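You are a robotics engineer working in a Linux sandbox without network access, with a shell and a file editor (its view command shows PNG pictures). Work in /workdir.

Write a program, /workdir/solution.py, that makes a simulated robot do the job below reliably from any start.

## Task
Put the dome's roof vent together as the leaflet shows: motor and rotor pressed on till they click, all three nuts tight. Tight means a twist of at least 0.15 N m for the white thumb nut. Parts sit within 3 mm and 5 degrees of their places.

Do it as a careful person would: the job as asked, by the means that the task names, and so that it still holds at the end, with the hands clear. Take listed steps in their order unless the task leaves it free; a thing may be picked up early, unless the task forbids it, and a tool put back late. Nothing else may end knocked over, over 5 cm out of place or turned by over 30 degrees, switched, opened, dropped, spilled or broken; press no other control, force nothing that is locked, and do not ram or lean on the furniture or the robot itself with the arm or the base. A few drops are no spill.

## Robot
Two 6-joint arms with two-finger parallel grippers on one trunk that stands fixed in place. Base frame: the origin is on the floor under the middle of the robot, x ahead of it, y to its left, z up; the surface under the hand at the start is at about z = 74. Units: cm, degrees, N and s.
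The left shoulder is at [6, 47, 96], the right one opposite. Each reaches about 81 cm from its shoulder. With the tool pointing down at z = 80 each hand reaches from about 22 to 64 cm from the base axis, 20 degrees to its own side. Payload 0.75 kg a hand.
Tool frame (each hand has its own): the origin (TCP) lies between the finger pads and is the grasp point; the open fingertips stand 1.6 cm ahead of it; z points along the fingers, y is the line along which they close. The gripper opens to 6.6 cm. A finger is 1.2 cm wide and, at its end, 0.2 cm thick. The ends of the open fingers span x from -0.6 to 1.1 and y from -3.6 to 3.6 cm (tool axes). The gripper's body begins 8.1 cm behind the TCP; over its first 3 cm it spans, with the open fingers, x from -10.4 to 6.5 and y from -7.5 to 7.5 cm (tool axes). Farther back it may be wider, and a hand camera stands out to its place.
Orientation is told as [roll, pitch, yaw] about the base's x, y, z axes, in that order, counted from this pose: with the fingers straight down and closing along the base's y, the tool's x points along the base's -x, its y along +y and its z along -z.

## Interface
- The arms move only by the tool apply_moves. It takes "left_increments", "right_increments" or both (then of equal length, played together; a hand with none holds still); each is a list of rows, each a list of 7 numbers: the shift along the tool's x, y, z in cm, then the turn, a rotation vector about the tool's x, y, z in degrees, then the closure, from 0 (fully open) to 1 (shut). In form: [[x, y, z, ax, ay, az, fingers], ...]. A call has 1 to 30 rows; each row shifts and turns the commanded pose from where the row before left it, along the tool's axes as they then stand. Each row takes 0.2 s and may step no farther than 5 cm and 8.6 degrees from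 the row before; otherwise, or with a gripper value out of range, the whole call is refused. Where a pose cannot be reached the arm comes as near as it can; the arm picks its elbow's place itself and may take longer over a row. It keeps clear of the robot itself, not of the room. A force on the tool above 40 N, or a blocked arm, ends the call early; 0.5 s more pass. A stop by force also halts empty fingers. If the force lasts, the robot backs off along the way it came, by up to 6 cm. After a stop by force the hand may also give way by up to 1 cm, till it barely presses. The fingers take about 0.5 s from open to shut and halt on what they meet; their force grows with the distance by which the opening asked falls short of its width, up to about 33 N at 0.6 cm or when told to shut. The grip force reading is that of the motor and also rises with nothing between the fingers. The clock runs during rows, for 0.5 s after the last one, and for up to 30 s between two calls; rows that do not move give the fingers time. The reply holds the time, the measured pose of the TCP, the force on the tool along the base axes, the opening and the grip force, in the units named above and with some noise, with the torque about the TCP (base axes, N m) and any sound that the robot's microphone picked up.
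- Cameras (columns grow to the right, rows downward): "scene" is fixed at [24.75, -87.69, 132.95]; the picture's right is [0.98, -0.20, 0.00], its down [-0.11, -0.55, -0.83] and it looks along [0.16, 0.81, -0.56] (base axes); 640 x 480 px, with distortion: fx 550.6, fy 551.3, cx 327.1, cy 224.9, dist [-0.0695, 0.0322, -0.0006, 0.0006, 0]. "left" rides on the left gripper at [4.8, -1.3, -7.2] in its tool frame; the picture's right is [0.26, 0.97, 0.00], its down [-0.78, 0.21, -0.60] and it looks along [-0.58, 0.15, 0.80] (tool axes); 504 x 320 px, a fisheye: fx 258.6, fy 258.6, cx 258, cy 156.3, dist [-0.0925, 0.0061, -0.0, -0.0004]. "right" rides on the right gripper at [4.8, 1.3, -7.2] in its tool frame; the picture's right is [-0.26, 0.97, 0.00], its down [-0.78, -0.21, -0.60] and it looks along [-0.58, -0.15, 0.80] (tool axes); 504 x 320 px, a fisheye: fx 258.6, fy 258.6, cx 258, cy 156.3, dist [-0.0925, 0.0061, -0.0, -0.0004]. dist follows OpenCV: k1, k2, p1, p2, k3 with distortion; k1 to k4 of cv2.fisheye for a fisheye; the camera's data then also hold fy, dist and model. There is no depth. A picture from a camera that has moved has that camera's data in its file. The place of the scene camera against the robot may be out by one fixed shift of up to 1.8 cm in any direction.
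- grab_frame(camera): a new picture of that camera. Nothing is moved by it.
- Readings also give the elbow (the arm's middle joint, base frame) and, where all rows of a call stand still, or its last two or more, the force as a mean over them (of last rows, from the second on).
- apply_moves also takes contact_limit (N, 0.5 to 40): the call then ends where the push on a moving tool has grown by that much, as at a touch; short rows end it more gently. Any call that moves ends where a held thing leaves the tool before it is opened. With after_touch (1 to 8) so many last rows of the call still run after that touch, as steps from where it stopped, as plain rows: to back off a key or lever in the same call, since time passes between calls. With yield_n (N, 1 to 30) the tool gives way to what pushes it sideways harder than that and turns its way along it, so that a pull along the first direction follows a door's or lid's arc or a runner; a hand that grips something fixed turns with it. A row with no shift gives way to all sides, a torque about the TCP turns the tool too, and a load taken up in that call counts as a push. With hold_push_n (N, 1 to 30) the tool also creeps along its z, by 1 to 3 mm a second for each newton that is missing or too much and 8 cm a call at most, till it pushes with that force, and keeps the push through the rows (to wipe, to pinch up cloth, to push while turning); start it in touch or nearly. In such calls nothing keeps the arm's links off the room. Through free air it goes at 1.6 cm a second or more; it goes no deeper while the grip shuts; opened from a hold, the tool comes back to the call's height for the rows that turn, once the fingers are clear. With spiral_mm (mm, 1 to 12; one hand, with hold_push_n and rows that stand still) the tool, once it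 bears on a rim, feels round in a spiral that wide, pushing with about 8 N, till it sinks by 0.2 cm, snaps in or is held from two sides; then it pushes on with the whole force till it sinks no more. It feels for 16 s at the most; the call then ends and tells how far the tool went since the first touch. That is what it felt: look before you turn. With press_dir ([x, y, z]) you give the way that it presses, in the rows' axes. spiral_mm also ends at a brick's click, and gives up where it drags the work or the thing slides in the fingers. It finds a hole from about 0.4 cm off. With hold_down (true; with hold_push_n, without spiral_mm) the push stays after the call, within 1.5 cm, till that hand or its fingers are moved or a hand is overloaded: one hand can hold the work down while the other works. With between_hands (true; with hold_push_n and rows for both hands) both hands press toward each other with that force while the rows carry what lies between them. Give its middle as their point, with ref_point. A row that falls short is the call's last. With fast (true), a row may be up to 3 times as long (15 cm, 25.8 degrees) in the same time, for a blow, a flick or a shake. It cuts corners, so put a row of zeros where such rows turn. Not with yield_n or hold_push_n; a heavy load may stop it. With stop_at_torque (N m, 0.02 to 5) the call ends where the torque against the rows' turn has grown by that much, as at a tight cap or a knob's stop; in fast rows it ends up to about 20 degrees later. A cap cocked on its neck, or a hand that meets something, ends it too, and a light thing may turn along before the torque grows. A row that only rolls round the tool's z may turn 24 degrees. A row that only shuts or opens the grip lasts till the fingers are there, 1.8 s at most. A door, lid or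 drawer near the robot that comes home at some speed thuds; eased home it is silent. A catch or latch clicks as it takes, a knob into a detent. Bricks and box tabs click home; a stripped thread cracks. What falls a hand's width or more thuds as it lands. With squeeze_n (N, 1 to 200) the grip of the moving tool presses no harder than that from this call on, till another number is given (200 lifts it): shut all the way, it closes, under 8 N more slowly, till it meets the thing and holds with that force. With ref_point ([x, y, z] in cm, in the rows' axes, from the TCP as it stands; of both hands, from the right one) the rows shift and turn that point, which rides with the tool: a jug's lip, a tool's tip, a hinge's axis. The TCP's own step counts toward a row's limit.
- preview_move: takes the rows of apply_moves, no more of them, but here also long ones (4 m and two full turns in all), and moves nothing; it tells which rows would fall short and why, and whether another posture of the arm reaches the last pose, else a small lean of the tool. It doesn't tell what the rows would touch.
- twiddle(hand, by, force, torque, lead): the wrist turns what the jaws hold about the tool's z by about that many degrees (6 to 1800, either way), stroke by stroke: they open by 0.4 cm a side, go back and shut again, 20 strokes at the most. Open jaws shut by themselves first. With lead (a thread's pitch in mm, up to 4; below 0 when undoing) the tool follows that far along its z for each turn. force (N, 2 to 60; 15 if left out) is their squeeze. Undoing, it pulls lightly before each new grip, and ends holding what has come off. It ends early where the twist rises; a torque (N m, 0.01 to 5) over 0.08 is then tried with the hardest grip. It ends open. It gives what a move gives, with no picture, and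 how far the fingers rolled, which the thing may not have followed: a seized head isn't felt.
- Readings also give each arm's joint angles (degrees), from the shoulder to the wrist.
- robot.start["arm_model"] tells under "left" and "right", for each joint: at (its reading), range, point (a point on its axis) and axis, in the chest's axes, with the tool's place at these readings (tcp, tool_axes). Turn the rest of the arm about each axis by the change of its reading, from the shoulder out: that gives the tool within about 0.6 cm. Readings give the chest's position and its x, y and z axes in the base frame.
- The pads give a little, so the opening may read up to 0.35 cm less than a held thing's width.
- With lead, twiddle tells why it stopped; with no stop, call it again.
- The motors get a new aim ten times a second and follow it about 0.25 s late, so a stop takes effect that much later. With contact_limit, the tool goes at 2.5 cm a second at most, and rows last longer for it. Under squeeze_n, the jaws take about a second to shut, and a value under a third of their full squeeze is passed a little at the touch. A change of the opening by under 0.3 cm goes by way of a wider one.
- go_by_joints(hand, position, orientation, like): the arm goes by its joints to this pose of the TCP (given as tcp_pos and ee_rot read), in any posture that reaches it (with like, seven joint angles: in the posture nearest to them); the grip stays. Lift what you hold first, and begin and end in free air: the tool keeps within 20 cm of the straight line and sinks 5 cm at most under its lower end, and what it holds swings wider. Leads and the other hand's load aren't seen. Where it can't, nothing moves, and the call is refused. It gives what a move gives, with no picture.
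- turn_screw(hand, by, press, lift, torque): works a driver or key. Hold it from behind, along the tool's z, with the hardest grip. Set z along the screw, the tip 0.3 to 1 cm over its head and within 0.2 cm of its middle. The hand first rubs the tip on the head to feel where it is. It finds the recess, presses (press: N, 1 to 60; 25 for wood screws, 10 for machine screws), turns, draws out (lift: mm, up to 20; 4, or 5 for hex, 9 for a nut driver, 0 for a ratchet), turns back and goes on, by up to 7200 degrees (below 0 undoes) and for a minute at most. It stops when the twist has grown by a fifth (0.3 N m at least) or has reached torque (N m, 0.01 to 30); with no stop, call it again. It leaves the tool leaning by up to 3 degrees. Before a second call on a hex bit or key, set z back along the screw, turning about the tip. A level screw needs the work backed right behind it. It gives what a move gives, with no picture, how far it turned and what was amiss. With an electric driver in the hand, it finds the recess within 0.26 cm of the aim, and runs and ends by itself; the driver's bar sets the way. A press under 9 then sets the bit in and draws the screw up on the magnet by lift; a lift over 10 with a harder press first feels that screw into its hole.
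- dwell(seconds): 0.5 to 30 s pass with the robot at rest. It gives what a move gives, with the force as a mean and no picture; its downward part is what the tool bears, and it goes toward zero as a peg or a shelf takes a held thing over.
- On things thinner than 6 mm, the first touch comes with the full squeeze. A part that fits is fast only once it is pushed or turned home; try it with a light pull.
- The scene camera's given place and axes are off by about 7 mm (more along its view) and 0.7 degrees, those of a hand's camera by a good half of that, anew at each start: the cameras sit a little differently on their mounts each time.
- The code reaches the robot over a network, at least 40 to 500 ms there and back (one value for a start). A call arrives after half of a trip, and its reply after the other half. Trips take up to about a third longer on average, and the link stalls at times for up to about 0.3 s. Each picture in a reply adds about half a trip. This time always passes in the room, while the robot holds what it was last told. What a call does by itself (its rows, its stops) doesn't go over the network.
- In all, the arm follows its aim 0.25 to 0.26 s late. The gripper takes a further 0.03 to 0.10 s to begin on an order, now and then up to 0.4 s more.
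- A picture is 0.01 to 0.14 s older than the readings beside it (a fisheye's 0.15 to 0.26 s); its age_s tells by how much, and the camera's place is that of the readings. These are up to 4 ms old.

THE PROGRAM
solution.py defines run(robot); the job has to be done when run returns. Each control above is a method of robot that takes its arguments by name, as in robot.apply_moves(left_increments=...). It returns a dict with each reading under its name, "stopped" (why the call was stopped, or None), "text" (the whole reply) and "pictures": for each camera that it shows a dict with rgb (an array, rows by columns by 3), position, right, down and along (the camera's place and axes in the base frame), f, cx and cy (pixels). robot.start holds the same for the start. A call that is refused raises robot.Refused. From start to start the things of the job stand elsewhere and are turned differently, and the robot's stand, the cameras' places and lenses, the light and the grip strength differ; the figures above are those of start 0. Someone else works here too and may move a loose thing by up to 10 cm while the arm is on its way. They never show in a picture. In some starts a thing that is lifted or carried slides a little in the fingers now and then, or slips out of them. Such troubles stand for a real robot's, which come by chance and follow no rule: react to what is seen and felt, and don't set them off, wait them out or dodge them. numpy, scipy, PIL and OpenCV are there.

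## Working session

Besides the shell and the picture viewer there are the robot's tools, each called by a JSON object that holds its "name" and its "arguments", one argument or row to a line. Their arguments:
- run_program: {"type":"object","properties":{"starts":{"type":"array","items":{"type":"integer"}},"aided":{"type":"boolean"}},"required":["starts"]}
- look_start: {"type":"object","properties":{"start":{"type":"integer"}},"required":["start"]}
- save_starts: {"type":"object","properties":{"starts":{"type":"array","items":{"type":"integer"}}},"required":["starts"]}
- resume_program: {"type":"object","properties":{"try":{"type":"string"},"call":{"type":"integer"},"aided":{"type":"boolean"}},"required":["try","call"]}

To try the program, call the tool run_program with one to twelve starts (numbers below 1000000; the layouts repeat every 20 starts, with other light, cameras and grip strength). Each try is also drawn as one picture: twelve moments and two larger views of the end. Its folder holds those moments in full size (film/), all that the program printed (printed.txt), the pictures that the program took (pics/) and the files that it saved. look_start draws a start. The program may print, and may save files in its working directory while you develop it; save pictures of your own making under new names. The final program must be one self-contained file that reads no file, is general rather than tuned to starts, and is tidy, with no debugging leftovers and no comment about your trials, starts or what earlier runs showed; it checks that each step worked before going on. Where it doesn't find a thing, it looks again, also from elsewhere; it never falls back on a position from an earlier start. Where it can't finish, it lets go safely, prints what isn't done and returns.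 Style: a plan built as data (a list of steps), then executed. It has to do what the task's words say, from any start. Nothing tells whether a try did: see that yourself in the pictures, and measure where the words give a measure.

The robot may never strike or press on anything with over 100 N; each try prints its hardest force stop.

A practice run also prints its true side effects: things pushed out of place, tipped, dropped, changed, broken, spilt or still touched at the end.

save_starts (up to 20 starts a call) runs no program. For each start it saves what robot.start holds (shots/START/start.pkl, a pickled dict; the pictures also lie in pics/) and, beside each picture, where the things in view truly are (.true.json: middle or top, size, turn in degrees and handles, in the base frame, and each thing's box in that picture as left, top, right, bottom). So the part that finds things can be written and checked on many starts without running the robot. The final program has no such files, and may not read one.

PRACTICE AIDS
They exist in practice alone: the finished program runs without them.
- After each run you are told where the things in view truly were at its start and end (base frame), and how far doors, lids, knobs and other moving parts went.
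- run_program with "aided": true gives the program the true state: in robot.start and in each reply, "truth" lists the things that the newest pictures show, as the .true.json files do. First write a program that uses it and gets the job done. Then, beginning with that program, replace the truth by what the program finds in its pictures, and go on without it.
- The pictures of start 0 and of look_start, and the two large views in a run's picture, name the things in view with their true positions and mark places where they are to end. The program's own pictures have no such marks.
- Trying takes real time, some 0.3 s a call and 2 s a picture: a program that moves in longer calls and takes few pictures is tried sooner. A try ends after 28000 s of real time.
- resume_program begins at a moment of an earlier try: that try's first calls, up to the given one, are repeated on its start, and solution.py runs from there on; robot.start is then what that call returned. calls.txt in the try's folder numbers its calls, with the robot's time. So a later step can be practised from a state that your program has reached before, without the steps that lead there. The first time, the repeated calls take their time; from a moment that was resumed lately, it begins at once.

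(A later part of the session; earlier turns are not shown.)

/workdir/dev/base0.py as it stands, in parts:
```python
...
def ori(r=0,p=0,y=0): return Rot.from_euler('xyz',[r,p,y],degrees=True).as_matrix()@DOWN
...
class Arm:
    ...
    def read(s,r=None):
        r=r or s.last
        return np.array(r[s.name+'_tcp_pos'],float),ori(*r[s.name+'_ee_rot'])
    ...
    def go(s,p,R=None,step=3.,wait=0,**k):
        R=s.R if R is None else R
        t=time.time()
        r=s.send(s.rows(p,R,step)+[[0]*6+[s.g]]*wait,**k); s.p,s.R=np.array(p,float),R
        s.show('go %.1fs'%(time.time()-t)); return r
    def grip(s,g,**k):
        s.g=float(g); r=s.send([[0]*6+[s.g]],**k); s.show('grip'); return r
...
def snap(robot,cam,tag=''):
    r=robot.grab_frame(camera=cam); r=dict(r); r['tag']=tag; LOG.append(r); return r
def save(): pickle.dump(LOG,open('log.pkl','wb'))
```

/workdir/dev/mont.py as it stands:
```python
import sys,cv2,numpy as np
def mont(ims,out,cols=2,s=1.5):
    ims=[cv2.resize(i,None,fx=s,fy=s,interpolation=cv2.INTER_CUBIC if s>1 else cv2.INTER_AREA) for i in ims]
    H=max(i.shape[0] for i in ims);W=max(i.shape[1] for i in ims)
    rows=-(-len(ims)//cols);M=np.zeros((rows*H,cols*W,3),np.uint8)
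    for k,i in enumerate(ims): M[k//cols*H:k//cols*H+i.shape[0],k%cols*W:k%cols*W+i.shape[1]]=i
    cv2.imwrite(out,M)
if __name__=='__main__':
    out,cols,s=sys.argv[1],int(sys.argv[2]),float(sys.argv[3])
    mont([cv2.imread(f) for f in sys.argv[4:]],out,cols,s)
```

View /workdir/pics/b.png

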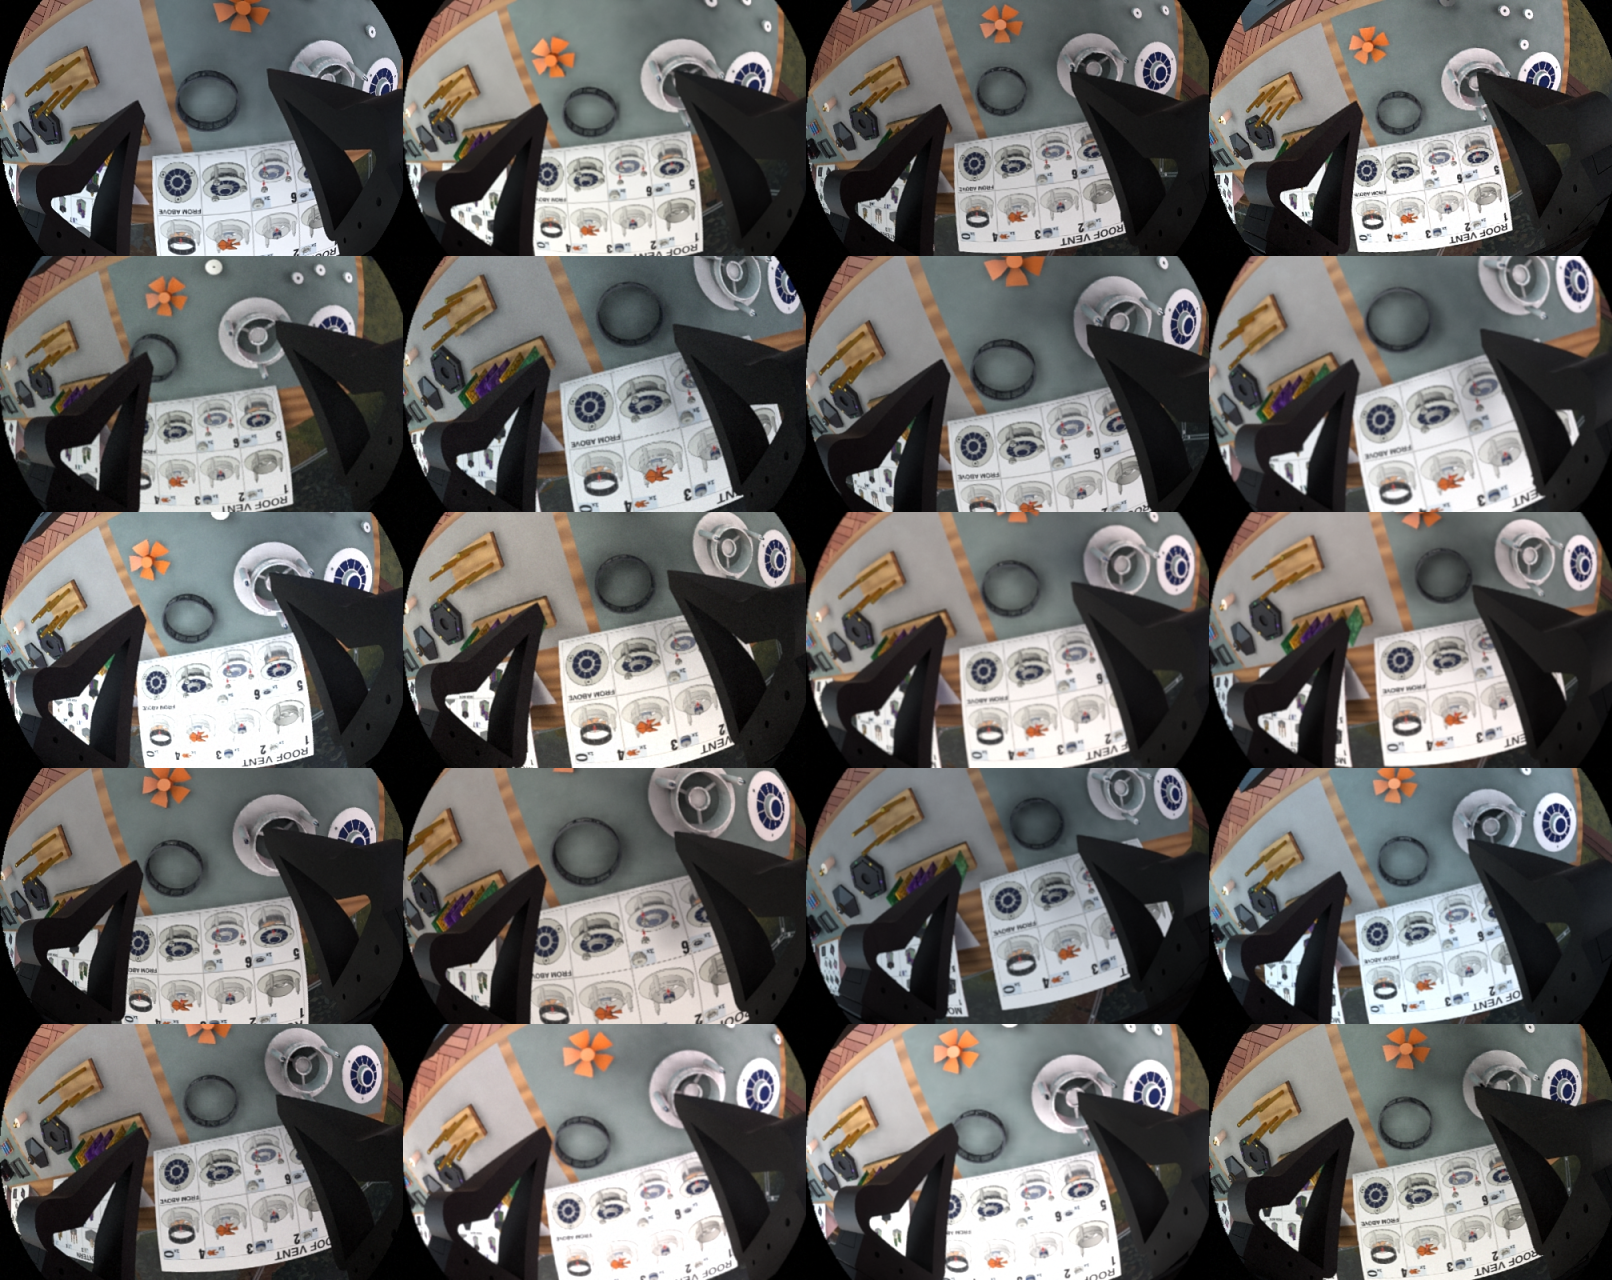

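```bash
cd /workdir; cat >> dev/base0.py <<'E'
def yt(yaw,tilt=0): return ori(0,-tilt,yaw)
def look(A,Q,yaw,tilt,d,tag):
    R=yt(yaw,tilt); sg=1 if A.name=='right' else -1
    cam=np.array([4.8,1.3*sg,-7.2]); al=np.array([-.58,-.15*sg,.8]); up=np.array([.78,.21*sg,.6])
    a=al+0.2*up; a/=np.linalg.norm(a)
    p=np.array(Q)-R@(cam+a*d)
    A.go(p,R,wait=2); r=snap(A.robot,A.name,tag); r['read']={k:v for k,v in A.last.items() if k not in('pictures','text')}
E
cat dev/base0.py > solution.py; cat >> solution.py <<'E'
def run(robot):
    R=Arm(robot,'right');L=Arm(robot,'left')
    print(robot.preview_move(right_increments=[[0,0,1,0,0,0,0],[-50,0,0,0,0,0,0]]))
    L.go([35,22,100],ori())
    H=[48.2,-14.2,77]
    for yaw,tilt,d in ((38,-10,22),(38,0,20),(0,0,20),(-40,0,20),(80,0,20),(38,15,21),(38,30,23),(38,45,25),(10,40,23),(60,40,23)):
        look(R,H,yaw,tilt,d,'housing')
    R.go([35,-28,90],yt(30))
    for yaw,tilt,d in ((15,0,18),(15,20,18),(15,40,22)):
        look(R,[51.8,-35.2,75.5],yaw,tilt,d,'screen')
    R.go([35,-28,88],yt(30))
    for yaw,tilt,d in ((28,-20,14.5),(28,0,14.5),(28,20,16)):
        look(R,[36.7,-31.1,75.5],yaw,tilt,d,'rotor')
    R.go([30,-22,86],yt(50))
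    for yaw,tilt,d in ((50,-20,14.5),(50,0,14.5),(50,20,14.5),(50,40,15)):
        look(R,[29.8,-17.8,76.5],yaw,tilt,d,'motor')
    R.go([27,-16,86],yt(58))
    for yaw,tilt,d in ((58,-10,14),(58,0,14),(30,20,15),(30,40,17)):
        look(R,[28.7,-9,75.5],yaw,tilt,d,'nut')
    R.go([30,-16,88],yt(58))
    R.go([36,-18,83],yt(90,-15))
    for g in (0,.25,.5,.75,.95):
        R.grip(g);R.go(R.p,wait=2); r=snap(robot,'right','finger'); r['w']=R.last['right_width']; r['read']=dict(R.last)
    R.grip(0)
    R.go([36,-25,92],yt(30))
    R.go([58,-31,90],yt(0,20))
    for g in (0,.25,.5,.75,.95):
        R.grip(g);R.go(R.p,wait=2); r=snap(robot,'right','finger'); r['w']=R.last['right_width']; r['read']=dict(R.last)
    R.go([36,-35,98],yt(30))
    for yaw,tilt,d in ((-42,0,21),(-42,0,16),(0,0,16),(-42,20,18),(-42,40,21)):
        look(L,[50.7,5.8,75],yaw,tilt,d,'hood')
    L.go([38,4,83],yt(-90,-5))
    for g in (0,.25,.5,.75,.95):
        L.grip(g);L.go(L.p,wait=2); r=snap(robot,'left','finger'); r['w']=L.last['left_width']; r['read']=dict(L.last)
    save()
E
```

```text
(no output)
```

{"name": "run_program", "arguments": {
  "starts": [0],
  "aided": true
}}

```text
start 0: the program ran to its end; ended at 145 s after 116 calls; force stops 0; side effects: none; picture: runs/004_start0/film.png
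truly, at the start (base frame, cm): vent housing middle [48.2, -14.2, 77.8], turned -90.0 degrees; insect screen middle [51.8, -35.2, 75.4], turned -86.0 degrees; solar hood middle [50.7, 5.8, 75.0], turned -90.0 degrees; fan motor middle [29.8, -17.8, 75.7], turned -105.0 degrees; fan rotor middle [36.7, -31.1, 75.0], turned -90.0 degrees; white thumb nut middle [29.5, 3.2, 74.8], turned -123.0 degrees; white thumb nut middle [28.7, -9.0, 74.8], turned -67.0 degrees; white thumb nut middle [34.9, -5.3, 74.8], turned -82.0 degrees; brass post middle [35.7, -59.2, 79.8], turned -90.0 degrees; brass post middle [40.7, -59.2, 79.8], turned -90.0 degrees; green mosaic pane middle [54.7, -52.9, 79.4], turned 0.0 degrees; yellow mosaic pane middle [54.7, -56.5, 79.4], turned 0.0 degrees; vent leaflet middle [72.0, -31.2, 87.3], turned -90.0 degrees; brass post middle [35.7, -64.2, 79.8], turned -90.0 degrees; brass post middle [40.7, -64.2, 79.8], turned -90.0 degrees; purple mosaic pane middle [54.7, -60.1, 79.4], turned 0.0 degrees
truly, at the end (base frame, cm): vent housing middle [48.2, -14.2, 77.8], turned -90.0 degrees; insect screen middle [48.7, -43.5, 75.4], turned -84.0 degrees; solar hood middle [50.7, 5.8, 75.0], turned -90.0 degrees; fan motor middle [29.8, -17.8, 75.7], turned -105.0 degrees; fan rotor middle [36.7, -31.1, 75.0], turned -90.0 degrees; white thumb nut middle [29.5, 3.2, 74.8], turned -123.0 degrees; white thumb nut middle [28.7, -9.0, 74.8], turned -67.0 degrees; white thumb nut middle [34.9, -5.3, 74.8], turned -82.0 degrees; green mosaic pane middle [54.7, -52.9, 79.4], turned 0.0 degrees; brass post middle [40.7, -59.2, 79.8], turned -90.0 degrees; brass post middle [35.7, -59.2, 79.8], turned -90.0 degrees; yellow mosaic pane middle [54.7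, -56.5, 79.4], turned 0.0 degrees; vent leaflet middle [72.0, -31.2, 87.3], turned -90.0 degrees; purple mosaic pane middle [54.7, -60.1, 79.4], turned 0.0 degrees; brass post middle [40.7, -64.2, 79.8], turned -90.0 degrees; brass post middle [35.7, -64.2, 79.8], turned -90.0 degrees
 0.09 -0.    0.62] [-0.5 -0.1 -0.1] F [-3.9, 3.6, 1.2] T [0.0, -0.04, 0.02] w 6.6 0.1 q [44.0, 64.6, 0.0, 26.6, 0.3, 88.4, 43.9] None []
go 1.4s left t 124.7 cmd [46.11  9.11 82.59] err [-0.37  0.08 -1.19] [ 0.8  1.  -0. ] F [8.0, -8.4, -2.2] T [0.19, 0.19, 0.03] w 6.6 0.1 q [43.7, 37.5, 0.0, 84.4, -0.7, 39.5, 2.1] None []
go 0.8s left t 126.4 cmd [42.22 12.19 81.48] err [ 0.43  0.09 -0.73] [1.8 2.6 0.3] F [5.6, -5.9, -4.3] T [0.12, 0.08, 0.06] w 6.6 0.1 q [43.8, 27.9, 0.0, 112.3, -18.5, 3.1, 20.3] None []
go 1.4s left t 129.8 cmd [38.  4. 83.] err [ 0.48 -0.3   0.71] [0.2 1.  0.3] F [-7.4, 11.2, 0.8] T [-0.17, -0.09, 0.01] w 6.6 0.1 q [54.0, 49.6, 0.0, 54.5, -2.3, 80.7, -35.3] None []
grip left t 130.8 cmd [38.  4. 83.] err [ 0.51 -0.33  0.69] [0.4 1.  0.1] F [-5.3, 6.5, 1.0] T [-0.16, -0.06, 0.02] w 6.6 0.0 q [54.0, 49.9, 0.0, 53.9, -2.4, 81.2, -35.5] None []
go 0.6s left t 132.1 cmd [38.  4. 83.] err [ 0.5  -0.34  0.68] [0.4 1.  0.1] F [-4.2, 6.4, -1.0] T [-0.12, -0.01, 0.04] w 6.6 0.0 q [54.0, 50.0, 0.0, 53.9, -2.4, 81.2, -35.5] None []
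grip left t 133.8 cmd [38.  4. 83.] err [ 0.47 -0.31  0.69] [0.7 1.2 0.1] F [-8.2, 12.6, -0.7] T [-0.14, -0.11, -0.05] w 5.01 0.0 q [54.0, 50.1, 0.0, 53.7, -2.4, 81.6, -35.5] None []
go 0.6s left t 135.1 cmd [38.  4. 83.] err [ 0.47 -0.33  0.7 ] [0.6 1.2 0.1] F [-7.3, 10.4, 0.1] T [-0.18, -0.14, 0.0] w 5.01 0.0 q [54.1, 50.1, 0.0, 53.6, -2.4, 81.6, -35.5] None []
grip left t 136.7 cmd [38.  4. 83.] err [ 0.5  -0.34  0.71] [0.7 1.  0.2] F [-2.2, 1.9, 1.0] T [0.05, 0.06, -0.05] w 3.3 0.1 q [54.1, 50.2, 0.0, 53.5, -2.6, 81.7, -35.3] None []
go 0.6s left t 138.2 cmd [38.  4. 83.] err [ 0.49 -0.34  0.69] [0.7 1.  0.2] F [-2.5, 2.2, 1.3] T [0.02, 0.09, -0.01] w 3.3 0.0 q [54.1, 50.2, 0.0, 53.5, -2.6, 81.7, -35.3] None []
grip left t 139.7 cmd [38.  4. 83.] err [ 0.38 -0.4   0.66] [0.6 1.3 0.2] F [-3.0, 4.3, 1.0] T [0.0, -0.01, 0.02] w 1.71 0.0 q [54.1, 50.2, 0.0, 53.5, -2.3, 81.6, -35.3] None []
go 0.9s left t 141.1 cmd [38.  4. 83.] err [ 0.39 -0.41  0.65] [0.6 1.3 0.2] F [-3.0, 3.9, 0.0] T [0.06, -0.04, 0.0] w 1.71 0.1 q [54.1, 50.2, 0.0, 53.5, -2.3, 81.6, -35.3] None []
grip left t 142.7 cmd [38.  4. 83.] err [ 0.45 -0.4   0.63] [0.7 1.1 0.2] F [-2.2, 3.8, 1.8] T [0.02, 0.04, 0.01] w 0.39 0.1 q [54.1, 50.2, 0.0, 53.5, -2.4, 81.6, -35.3] None []
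go 0.6s left t 144.1 cmd [38.  4. 83.] err [ 0.44 -0.41  0.62] [0.7 1.1 0.2] F [-1.9, 4.1, 0.4] T [0.0, 0.08, -0.01] w 0.39 0.0 q [54.1, 50.3, 0.0, 53.4, -2.5, 81.6, -35.3] None []
```

```bash
cd /workdir/runs/004_start0; head -1 printed.txt | cut -c1-900; python3 -c "
import pickle,sys,cv2,numpy as np
sys.path.insert(0,'/workdir/dev')
from mont import *
L=pickle.load(open('log.pkl','rb'))
for i,r in enumerate(L):
    p=list(r['pictures'].values())[0]
    print(i,r['tag'],p['position'],r['read']['right_tcp_pos'],[t['centre'] for t in r['truth'] if 'screen' in t['name']],r.get('w'))
def im(i,x0=158,x1=358,y0=30,y1=190): return list(L[i]['pictures'].values())[0]['rgb'][y0:y1,x0:x1,::-1][::-1,::-1]
mont([im(i) for i in (9,12,13,15,17,18,19,21,22,23,37,38)],'/workdir/pics/b.png',4,2.2)
"
```

```text
{'stopped': None, 'text': 'right hand would fall short: row 2 (row 2: the arm is stretched; short by 30.1 cm and 0.0 degrees; no clear posture reaches the last pose from here)', 'right hand would fall short': 'row 2 (row 2: the arm is stretched; short by 30.1 cm and 0.0 degrees; no clear posture reaches the last pose from here)', 'truth': [{'name': 'vent housing', 'centre': [48.2, -14.2, 77.8], 'size': [16.4, 16.4, 7.5], 'yaw': -90.0, 'tilt': 0, 'foot_top_z': [74.0, 81.5]}, {'name': 'insect screen', 'centre': [51.8, -35.2, 75.4], 'size': [11.2, 11.2, 2.8], 'yaw': -86.0, 'tilt': 0, 'foot_top_z': [74.0, 76.8]}, {'name': 'solar hood', 'centre': [50.7, 5.8, 75.0], 'size': [16.4, 16.2, 2.0], 'yaw': -90.0, 'tilt': 0, 'foot_top_z': [74.0, 76.0]}, {'name': 'fan motor', 'centre': [29.8, -17.8, 75.7], 'size': [3.2, 3.2, 3.5], 'yaw': -105.0, 'tilt': 0, 'foot_top_z': [74.0, 77.5]}, {'name': 'fan rot
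0 housing [ 42.33 -16.04  98.36] [45.84, -14.9, 90.41] [[51.8, -35.2, 75.4]] None
1 housing [ 40.35 -17.69  93.85] [44.72, -15.85, 86.51] [[51.8, -35.2, 75.4]] None
2 housing [ 40.04 -12.3   95.2 ] [44.86, -13.56, 88.0] [[51.8, -35.2, 75.4]] None
3 housing [43.3  -7.48 95.18] [46.15, -11.56, 88.01] [[51.8, -35.2, 75.4]] None
4 housing [ 44.88 -21.97  93.76] [46.7, -17.58, 86.41] [[51.8, -35.2, 75.4]] None
5 housing [ 36.57 -20.84  92.16] [42.36, -17.87, 86.31] [[51.8, -35.2, 75.4]] None
6 housing [ 32.08 -24.04  89.63] [38.95, -20.3, 85.66] [[51.8, -35.2, 75.4]] None
7 housing [ 30.5  -25.25  87.9 ] [37.65, -21.26, 84.85] [[51.8, -35.2, 75.4]] None
8 housing [ 29.44 -14.31  88.55] [37.51, -14.36, 85.22] [[51.8, -35.2, 75.4]] None
9 housing [ 37.98 -29.47  89.01] [42.86, -23.11, 85.47] [[51.8, -35.2, 75.4]] None
10 screen [ 46.68 -33.39  93.49] [50.72, -33.97, 85.77] [[51.8, -35.2, 75.4]] None
11 screen [ 41.68 -35.04  89.78] [47.91, -34.96, 83.66] [[48.7, -43.5, 75.4]] None
12 screen [ 34.34 -36.94  87.75] [42.3, -36.29, 84.22] [[48.7, -43.5, 75.4]] None
13 rotor [ 37.24 -28.59  92.2 ] [38.67, -29.43, 83.58] [[48.7, -43.5, 75.4]] None
14 rotor [ 33.23 -30.91  90.92] [37.04, -30.5, 83.07] [[48.7, -43.5, 75.4]] None
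15 rotor [ 28.58 -33.41  90.11] [34.6, -31.73, 83.99] [[48.7, -43.5, 75.4]] None
16 motor [ 30.75 -16.23  92.86] [32.06, -16.26, 84.22] [[48.7, -43.5, 75.4]] None
17 motor [ 27.53 -19.74  91.46] [30.59, -17.69, 83.49] [[48.7, -43.5, 75.4]] None
18 motor [ 24.56 -23.06  89.52] [29.3, -19.11, 83.3] [[48.7, -43.5, 75.4]] None
19 motor [ 22.15 -25.85  86.54] [27.99, -20.66, 82.6] [[48.7, -43.5, 75.4]] None
20 nut [28.32 -9.73 90.42] [30.18, -8.38, 81.98] [[48.7, -43.5, 75.4]] None
21 nut [ 26.98 -11.55  88.9 ] [29.48, -9.19, 80.83] [[48.7, -43.5, 75.4]] None
22 nut [ 21.44 -11.32  87.8 ] [27.31, -9.7, 81.52] [[48.7, -43.5, 75.4]] None
23 nut [ 16.81 -13.97  85.53] [24.23, -11.32, 81.77] [[48.7, -43.5, 75.4]] None
24 finger [ 37.62 -18.67  92.72] [37.78, -16.77, 84.16] [[48.7, -43.5, 75.4]] 6.6
25 finger [ 37.66 -18.66  92.72] [37.83, -16.76, 84.17] [[48.7, -43.5, 75.4]] 5.01
26 finger [ 37.68 -18.65  92.72] [37.85, -16.72, 84.19] [[48.7, -43.5, 75.4]] 3.3
27 finger [ 37.72 -18.64  92.72] [37.89, -16.71, 84.19] [[48.7, -43.5, 75.4]] 1.59
28 finger [ 37.73 -18.64  92.71] [37.87, -16.7, 84.16] [[48.7, -43.5, 75.4]] 0.39
29 finger [ 54.22 -26.99  95.31] [60.36, -28.8, 89.41] [[48.7, -43.5, 75.4]] 6.54
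30 finger [ 54.37 -26.92  95.32] [60.56, -28.74, 89.44] [[48.7, -43.5, 75.4]] 4.95
31 finger [ 54.39 -26.93  95.3 ] [60.58, -28.75, 89.43] [[48.7, -43.5, 75.4]] 3.24
32 finger [ 54.4  -26.93  95.29] [60.6, -28.75, 89.41] [[48.7, -43.5, 75.4]] 1.65
33 finger [ 54.42 -26.93  95.27] [60.6, -28.77, 89.37] [[48.7, -43.5, 75.4]] 0.3
34 hood [42.67 10.24 94.45] [40.18, -31.91, 99.81] [[48.7, -43.5, 75.4]] None
35 hood [44.4   9.25 90.09] [40.15, -31.91, 99.81] [[48.7, -43.5, 75.4]] None
36 hood [44.1   4.28 90.11] [40.1, -31.89, 99.86] [[48.7, -43.5, 75.4]] None
37 hood [39.76 12.97 86.74] [40.07, -31.89, 99.89] [[48.7, -43.5, 75.4]] None
38 hood [35.62 16.94 83.58] [40.05, -31.89, 99.9] [[48.7, -43.5, 75.4]] None
39 finger [37.33  7.84 91.36] [40.02, -31.87, 99.95] [[48.7, -43.5, 75.4]] 6.6
40 finger [37.31  7.85 91.39] [40.0, -31.87, 99.98] [[48.7, -43.5, 75.4]] 5.01
41 finger [37.31  7.82 91.37] [39.99, -31.89, 100.02] [[48.7, -43.5, 75.4]] 3.3
42 finger [37.27  7.76 91.33] [39.98, -31.89, 100.04] [[48.7, -43.5, 75.4]] 1.71
43 finger [37.31  7.81 91.31] [39.96, -31.89, 100.05] [[48.7, -43.5, 75.4]] 0.39
```

View /workdir/pics/b.png

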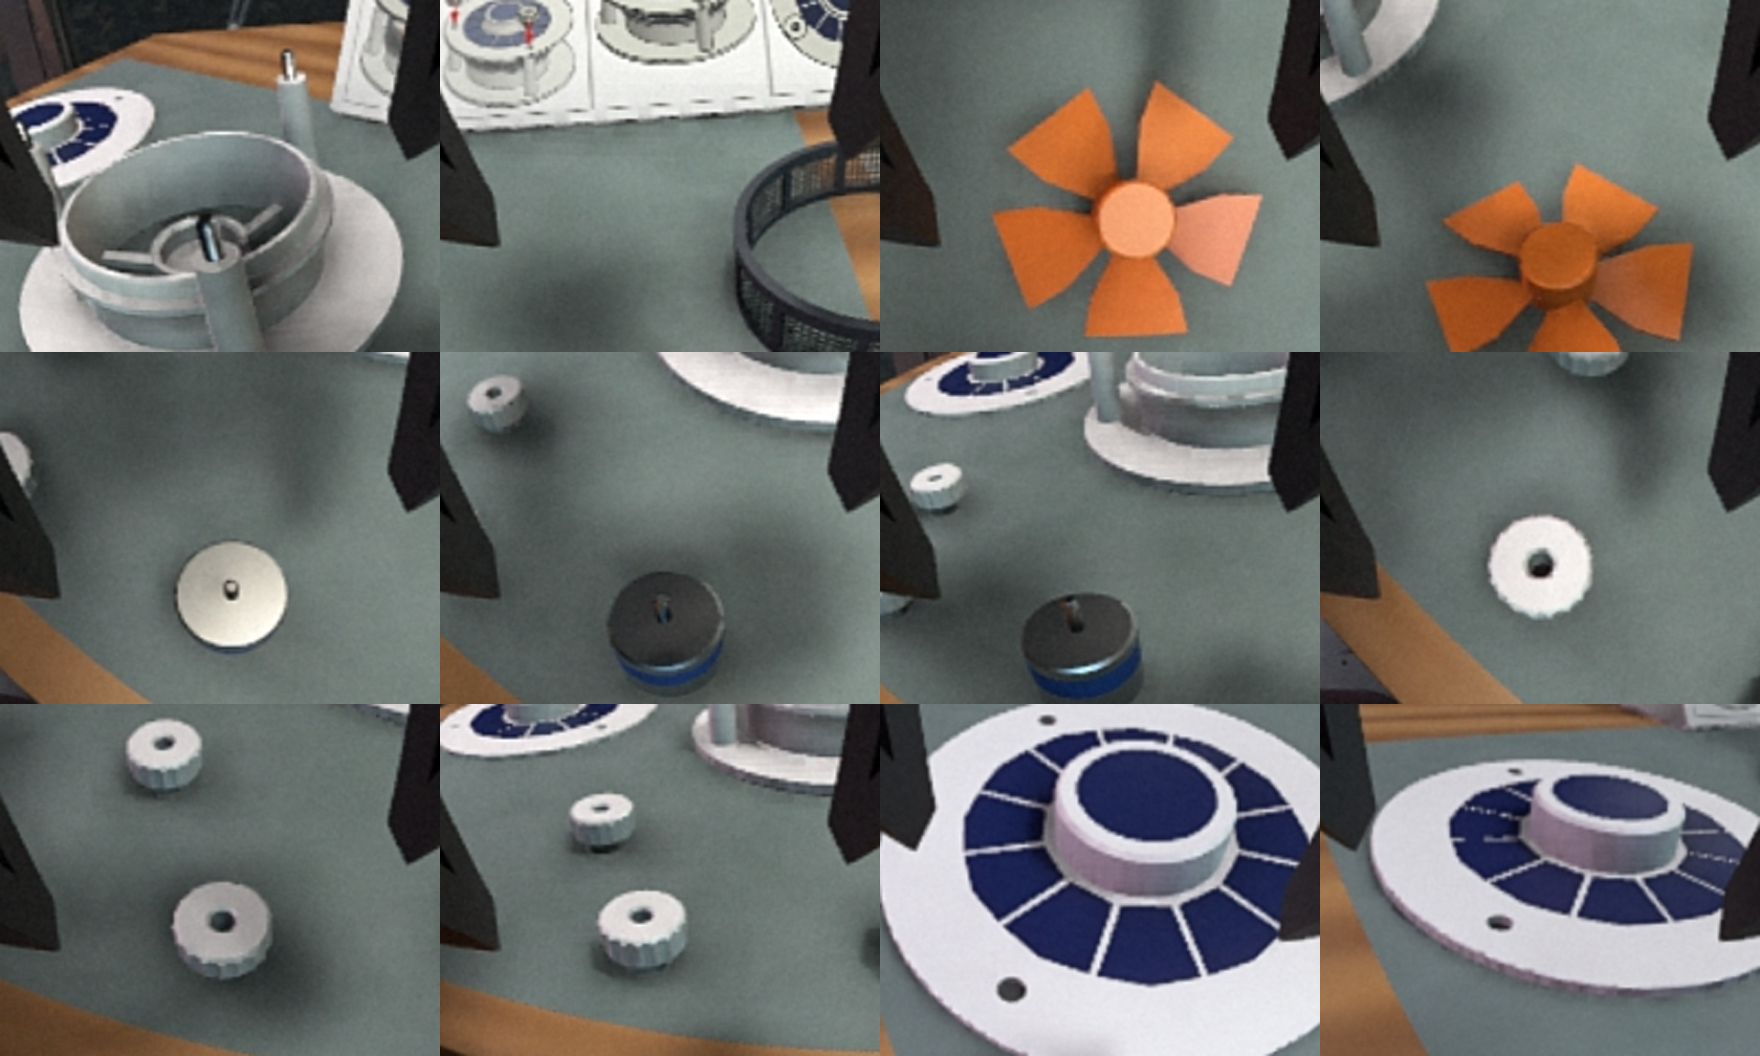

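```bash
cd /workdir/runs/004_start0; python3 -c "
import pickle,sys,cv2,numpy as np
sys.path.insert(0,'/workdir/dev')
from mont import *
L=pickle.load(open('log.pkl','rb'))
def im(i):
    a=(255*(list(L[i]['pictures'].values())[0]['rgb'][:,:,::-1]/255.)**.55).astype(np.uint8).copy()
    for x in range(0,504,50):
        for y in range(0,320,50): cv2.circle(a,(x,y),1,(0,0,255),-1)
    return a
mont([im(i) for i in (24,27,29,32)],'/workdir/pics/b.png',2,1.75)
"
```

```text
(no output)
```

View /workdir/pics/b.png

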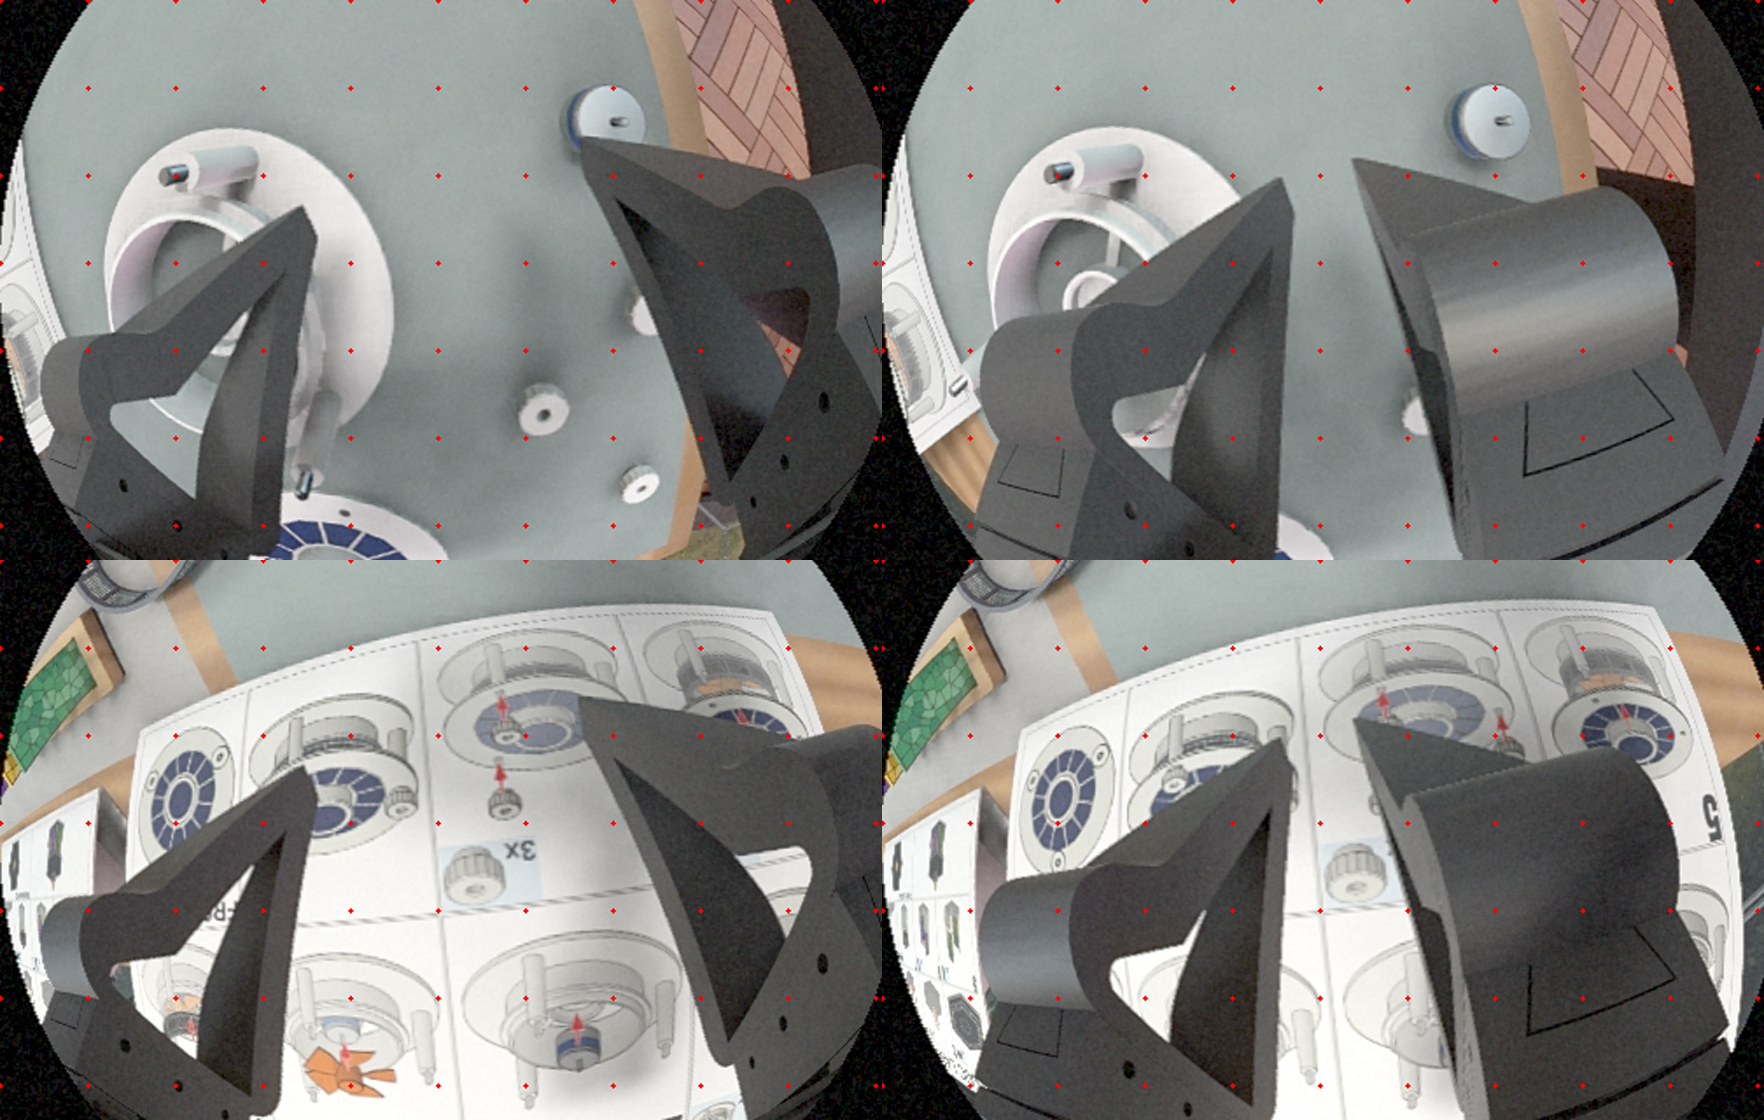

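```bash
mkdir -p /workdir/src; cd /workdir; cat > src/a_geometry.py <<'E'
import cv2
import numpy as np
from scipy.spatial.transform import Rotation

UP = np.array([0.0, 0.0, 1.0])
FINGERS_DOWN = np.diag([-1.0, 1.0, -1.0])


# ---------------------------------------------------------------- geometry

def turn(vector):
    """Rotation matrix of a rotation vector in degrees."""
    return Rotation.from_rotvec(np.radians(np.asarray(vector, float))).as_matrix()


def turn_of(matrix):
    """Rotation vector, in degrees, of a rotation matrix."""
    return Rotation.from_matrix(matrix[:3, :3]).as_rotvec(degrees=True)


def pose(position=(0, 0, 0), rotation=None):
    result = np.eye(4)
    result[:3, 3] = position
    if rotation is not None:
        result[:3, :3] = rotation
    return result


def inverse(frame):
    return pose(-frame[:3, :3].T @ frame[:3, 3], frame[:3, :3].T)


def apply(frame, points):
    return np.asarray(points, float) @ frame[:3, :3].T + frame[:3, 3]


def norm(vectors):
    return np.linalg.norm(vectors, axis=-1)


def unit(vectors):
    return vectors / np.maximum(norm(vectors), 1e-9)[..., None]


def wrap(angle, period=360.0):
    return (angle + period / 2) % period - period / 2


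def bearing(vector):
    return float(np.degrees(np.arctan2(vector[1], vector[0])))


def heading(angle):
    return np.array([np.cos(np.radians(angle)), np.sin(np.radians(angle)), 0.0])


def swing(source, target):
    """The shortest rotation that takes one unit vector to another."""
    axis = np.cross(source, target)
    return turn(unit(axis) * np.degrees(np.arctan2(norm(axis), source @ target)))


def lean_of(frame):
    """Angle between a frame's z axis and the z axis it is given in."""
    return float(np.degrees(np.arccos(np.clip(frame[2, 2], -1, 1))))


def hand_axes(yaw, tilt=0.0):
    """Tool axes with the fingers down, raised by tilt towards the direction yaw."""
    return turn([0, 0, yaw]) @ turn([0, -tilt, 0]) @ FINGERS_DOWN


E
cat > dev/common.py <<'E'
import sys,pickle,glob,json
sys.path.insert(0,'/workdir/dev')
from mont import mont
import numpy as np
np.set_printoptions(precision=3,suppress=True,linewidth=170)
exec(compile(''.join(open(f).read() for f in sorted(glob.glob('/workdir/src/*.py'))),'/workdir/dev/all.py','exec'))
open('/workdir/dev/all.py','w').write(''.join(open(f).read() for f in sorted(glob.glob('/workdir/src/*.py'))))
E
cat > src/b_picture.py <<'E'
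# ---------------------------------------------------------------- pictures

class Picture:
    """One picture with its lens, its camera's pose and a mask of usable pixels."""

    def __init__(self, data):
        self.rgb = np.asarray(data["rgb"]).astype(np.float32)
        self.smooth = cv2.GaussianBlur(np.sqrt(self.rgb + 8), (0, 0), 0.7)
        self.focal = np.array([data["f"], data.get("fy", data["f"])], float)
        self.middle = np.array([data["cx"], data["cy"]], float)
        self.dist = np.array(data.get("dist", np.zeros(5)), float)
        self.fisheye = data.get("model") == "fisheye"
        axes = np.column_stack([data["right"], data["down"], data["along"]])
        self.camera = pose(data["position"], Rotation.from_matrix(axes).as_matrix())
        rows, columns = np.indices(self.rgb.shape[:2])
        self.usable = np.ones(rows.shape, np.uint8)
        if self.fisheye:
            self.usable[np.hypot(columns - self.middle[0], rows - self.middle[1]) > 0.94 * self.focal[0]] = 0

    def project(self, points):
        """Pixels of points given in the camera's frame."""
        flat, depth, k = points[..., :2], points[..., 2], self.dist
        if self.fisheye:
            radius = np.maximum(norm(flat), 1e-9)
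            angle = np.minimum(np.arctan2(radius, depth), 1.6)
            a2 = angle ** 2
            bent = flat * (angle * (1 + a2 * (k[0] + a2 * (k[1] + a2 * (k[2] + a2 * k[3])))) / radius)[..., None]
        else:
            flat = flat / np.maximum(depth, 1e-3)[..., None]
            x, y = flat[..., 0], flat[..., 1]
            r2 = x * x + y * y
            gain = 1 + r2 * (k[0] + r2 * (k[1] + r2 * k[4]))
            bent = np.stack([x * gain + 2 * k[2] * x * y + k[3] * (r2 + 2 * x * x),
                             y * gain + 2 * k[3] * x * y + k[2] * (r2 + 2 * y * y)], -1)
        return bent * self.focal + self.middle

    def ray(self, pixel):
        """Unit vector, in the camera's frame, through a pixel."""
        matrix = np.array([[self.focal[0], 0, self.middle[0]], [0, self.focal[1], self.middle[1]], [0, 0, 1]])
        undistort = cv2.fisheye.undistortPoints if self.fisheye else cv2.undistortPoints
        flat = undistort(np.array(pixel, float).reshape(1, 1, 2), matrix, self.dist)
        return unit(np.append(flat.ravel(), 1.0))

    def shows(self, pixels):
        return sample(self.usable, pixels, cv2.INTER_NEAREST, cv2.BORDER_CONSTANT) > 0


def sample(image, pixels, mode=cv2.INTER_LINEAR, border=cv2.BORDER_REPLICATE):
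    """Values of an image at an array of pixels."""
    flat = pixels.reshape(-1, 2).astype(np.float32)
    padded = np.zeros((len(flat) // 1024 + 1, 1024, 2), np.float32)
    padded.reshape(-1, 2)[:len(flat)] = flat
    values = cv2.remap(image, padded, None, mode, borderMode=border)
    return values.reshape((-1,) + image.shape[2:])[:len(flat)].reshape(pixels.shape[:-1] + image.shape[2:])


E
cat > dev/t1.py <<'E'
from common import *
L=pickle.load(open('/workdir/runs/004_start0/log.pkl','rb'))
def tool(r,n): return pose(r[n+'_tcp_pos'],Rotation.from_euler('xyz',r[n+'_ee_rot'],degrees=True).as_matrix()@FINGERS_DOWN)
for n in('left','right'):
    M=[]
    for s in range(20):
        d=pickle.load(open(f'/workdir/shots/{s}/start.pkl','rb'))
        M.append(inverse(tool(d,n))@Picture(d['pictures'][n]).camera)
    M=np.array(M);print(n,M.mean(0).round(4).tolist(),M.std(0)[:3,3])
M=M.mean(0)
P=Picture(L[24]['pictures']['right'])
for w,off,pts in((6.6,0,dict(A=[(303,206),(581,137)],B=[(317,236),(584,172)],C=[(279,520),(710,490)])),(1.59,882,dict(A=[(1283,177),(1352,157)],B=[(1294,213)],C=[(1277,558)]))):
    for k,v in pts.items():
        for sg,p in zip((-1,1),v):
            r=M[:3,:3]@P.ray(((p[0]-off+.5)/1.75-.5,(p[1]+.5)/1.75-.5))
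            print(w,k,sg,M[:3,3]+r*(sg*w/2-M[1,3])/r[1])
# image circle
acc=np.max([pickle.load(open(f'/workdir/shots/{s}/start.pkl','rb'))['pictures'][n]['rgb'].astype(float).mean(2) for s in range(20) for n in ('left','right')],0)
acc=cv2.GaussianBlur(acc,(0,0),1)
for y in (5,50,100,156,200): 
    x=np.where(acc[y]>35)[0];print(y,x[0],x[-1],np.hypot(x[0]-258,y-156.3),np.hypot(x[-1]-258,y-156.3))
E
cd dev; python3 t1.py
```

```text
left [[0.2559, -0.7756, -0.577, 4.8399], [0.9667, 0.2056, 0.1524, -1.2906], [0.0004, -0.5968, 0.8024, -7.2073], [0.0, 0.0, 0.0, 1.0]] [0.071 0.086 0.03 ]
right [[-0.2561, -0.7757, -0.5768, 4.8397], [0.9666, -0.2054, -0.1531, 1.2955], [0.0003, -0.5968, 0.8024, -7.1994], [0.0, 0.0, 0.0, 1.0]] [0.056 0.045 0.023]
6.6 A -1 [ 1.183 -3.3    1.812]
6.6 A 1 [1.047 3.3   2.213]
6.6 B -1 [ 0.31  -3.3    1.813]
6.6 B 1 [0.026 3.3   2.468]
6.6 C -1 [-1.135 -3.3   -4.796]
6.6 C 1 [-0.729  3.3   -5.371]
1.59 A -1 [ 1.249 -0.795  1.692]
1.59 A 1 [1.583 0.795 1.017]
1.59 B -1 [ 0.402 -0.795  1.543]
1.59 C -1 [-0.312 -0.795 -5.65 ]
5 47 470 259.6395385914865 260.45285561882406
50 21 495 259.74735802313756 259.74735802313756
100 4 503 260.1647362730007 251.38554055474233
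156 0 503 258.00017441854567 245.00018367340053
200 2 503 259.7030804592044 248.86681176886563
```

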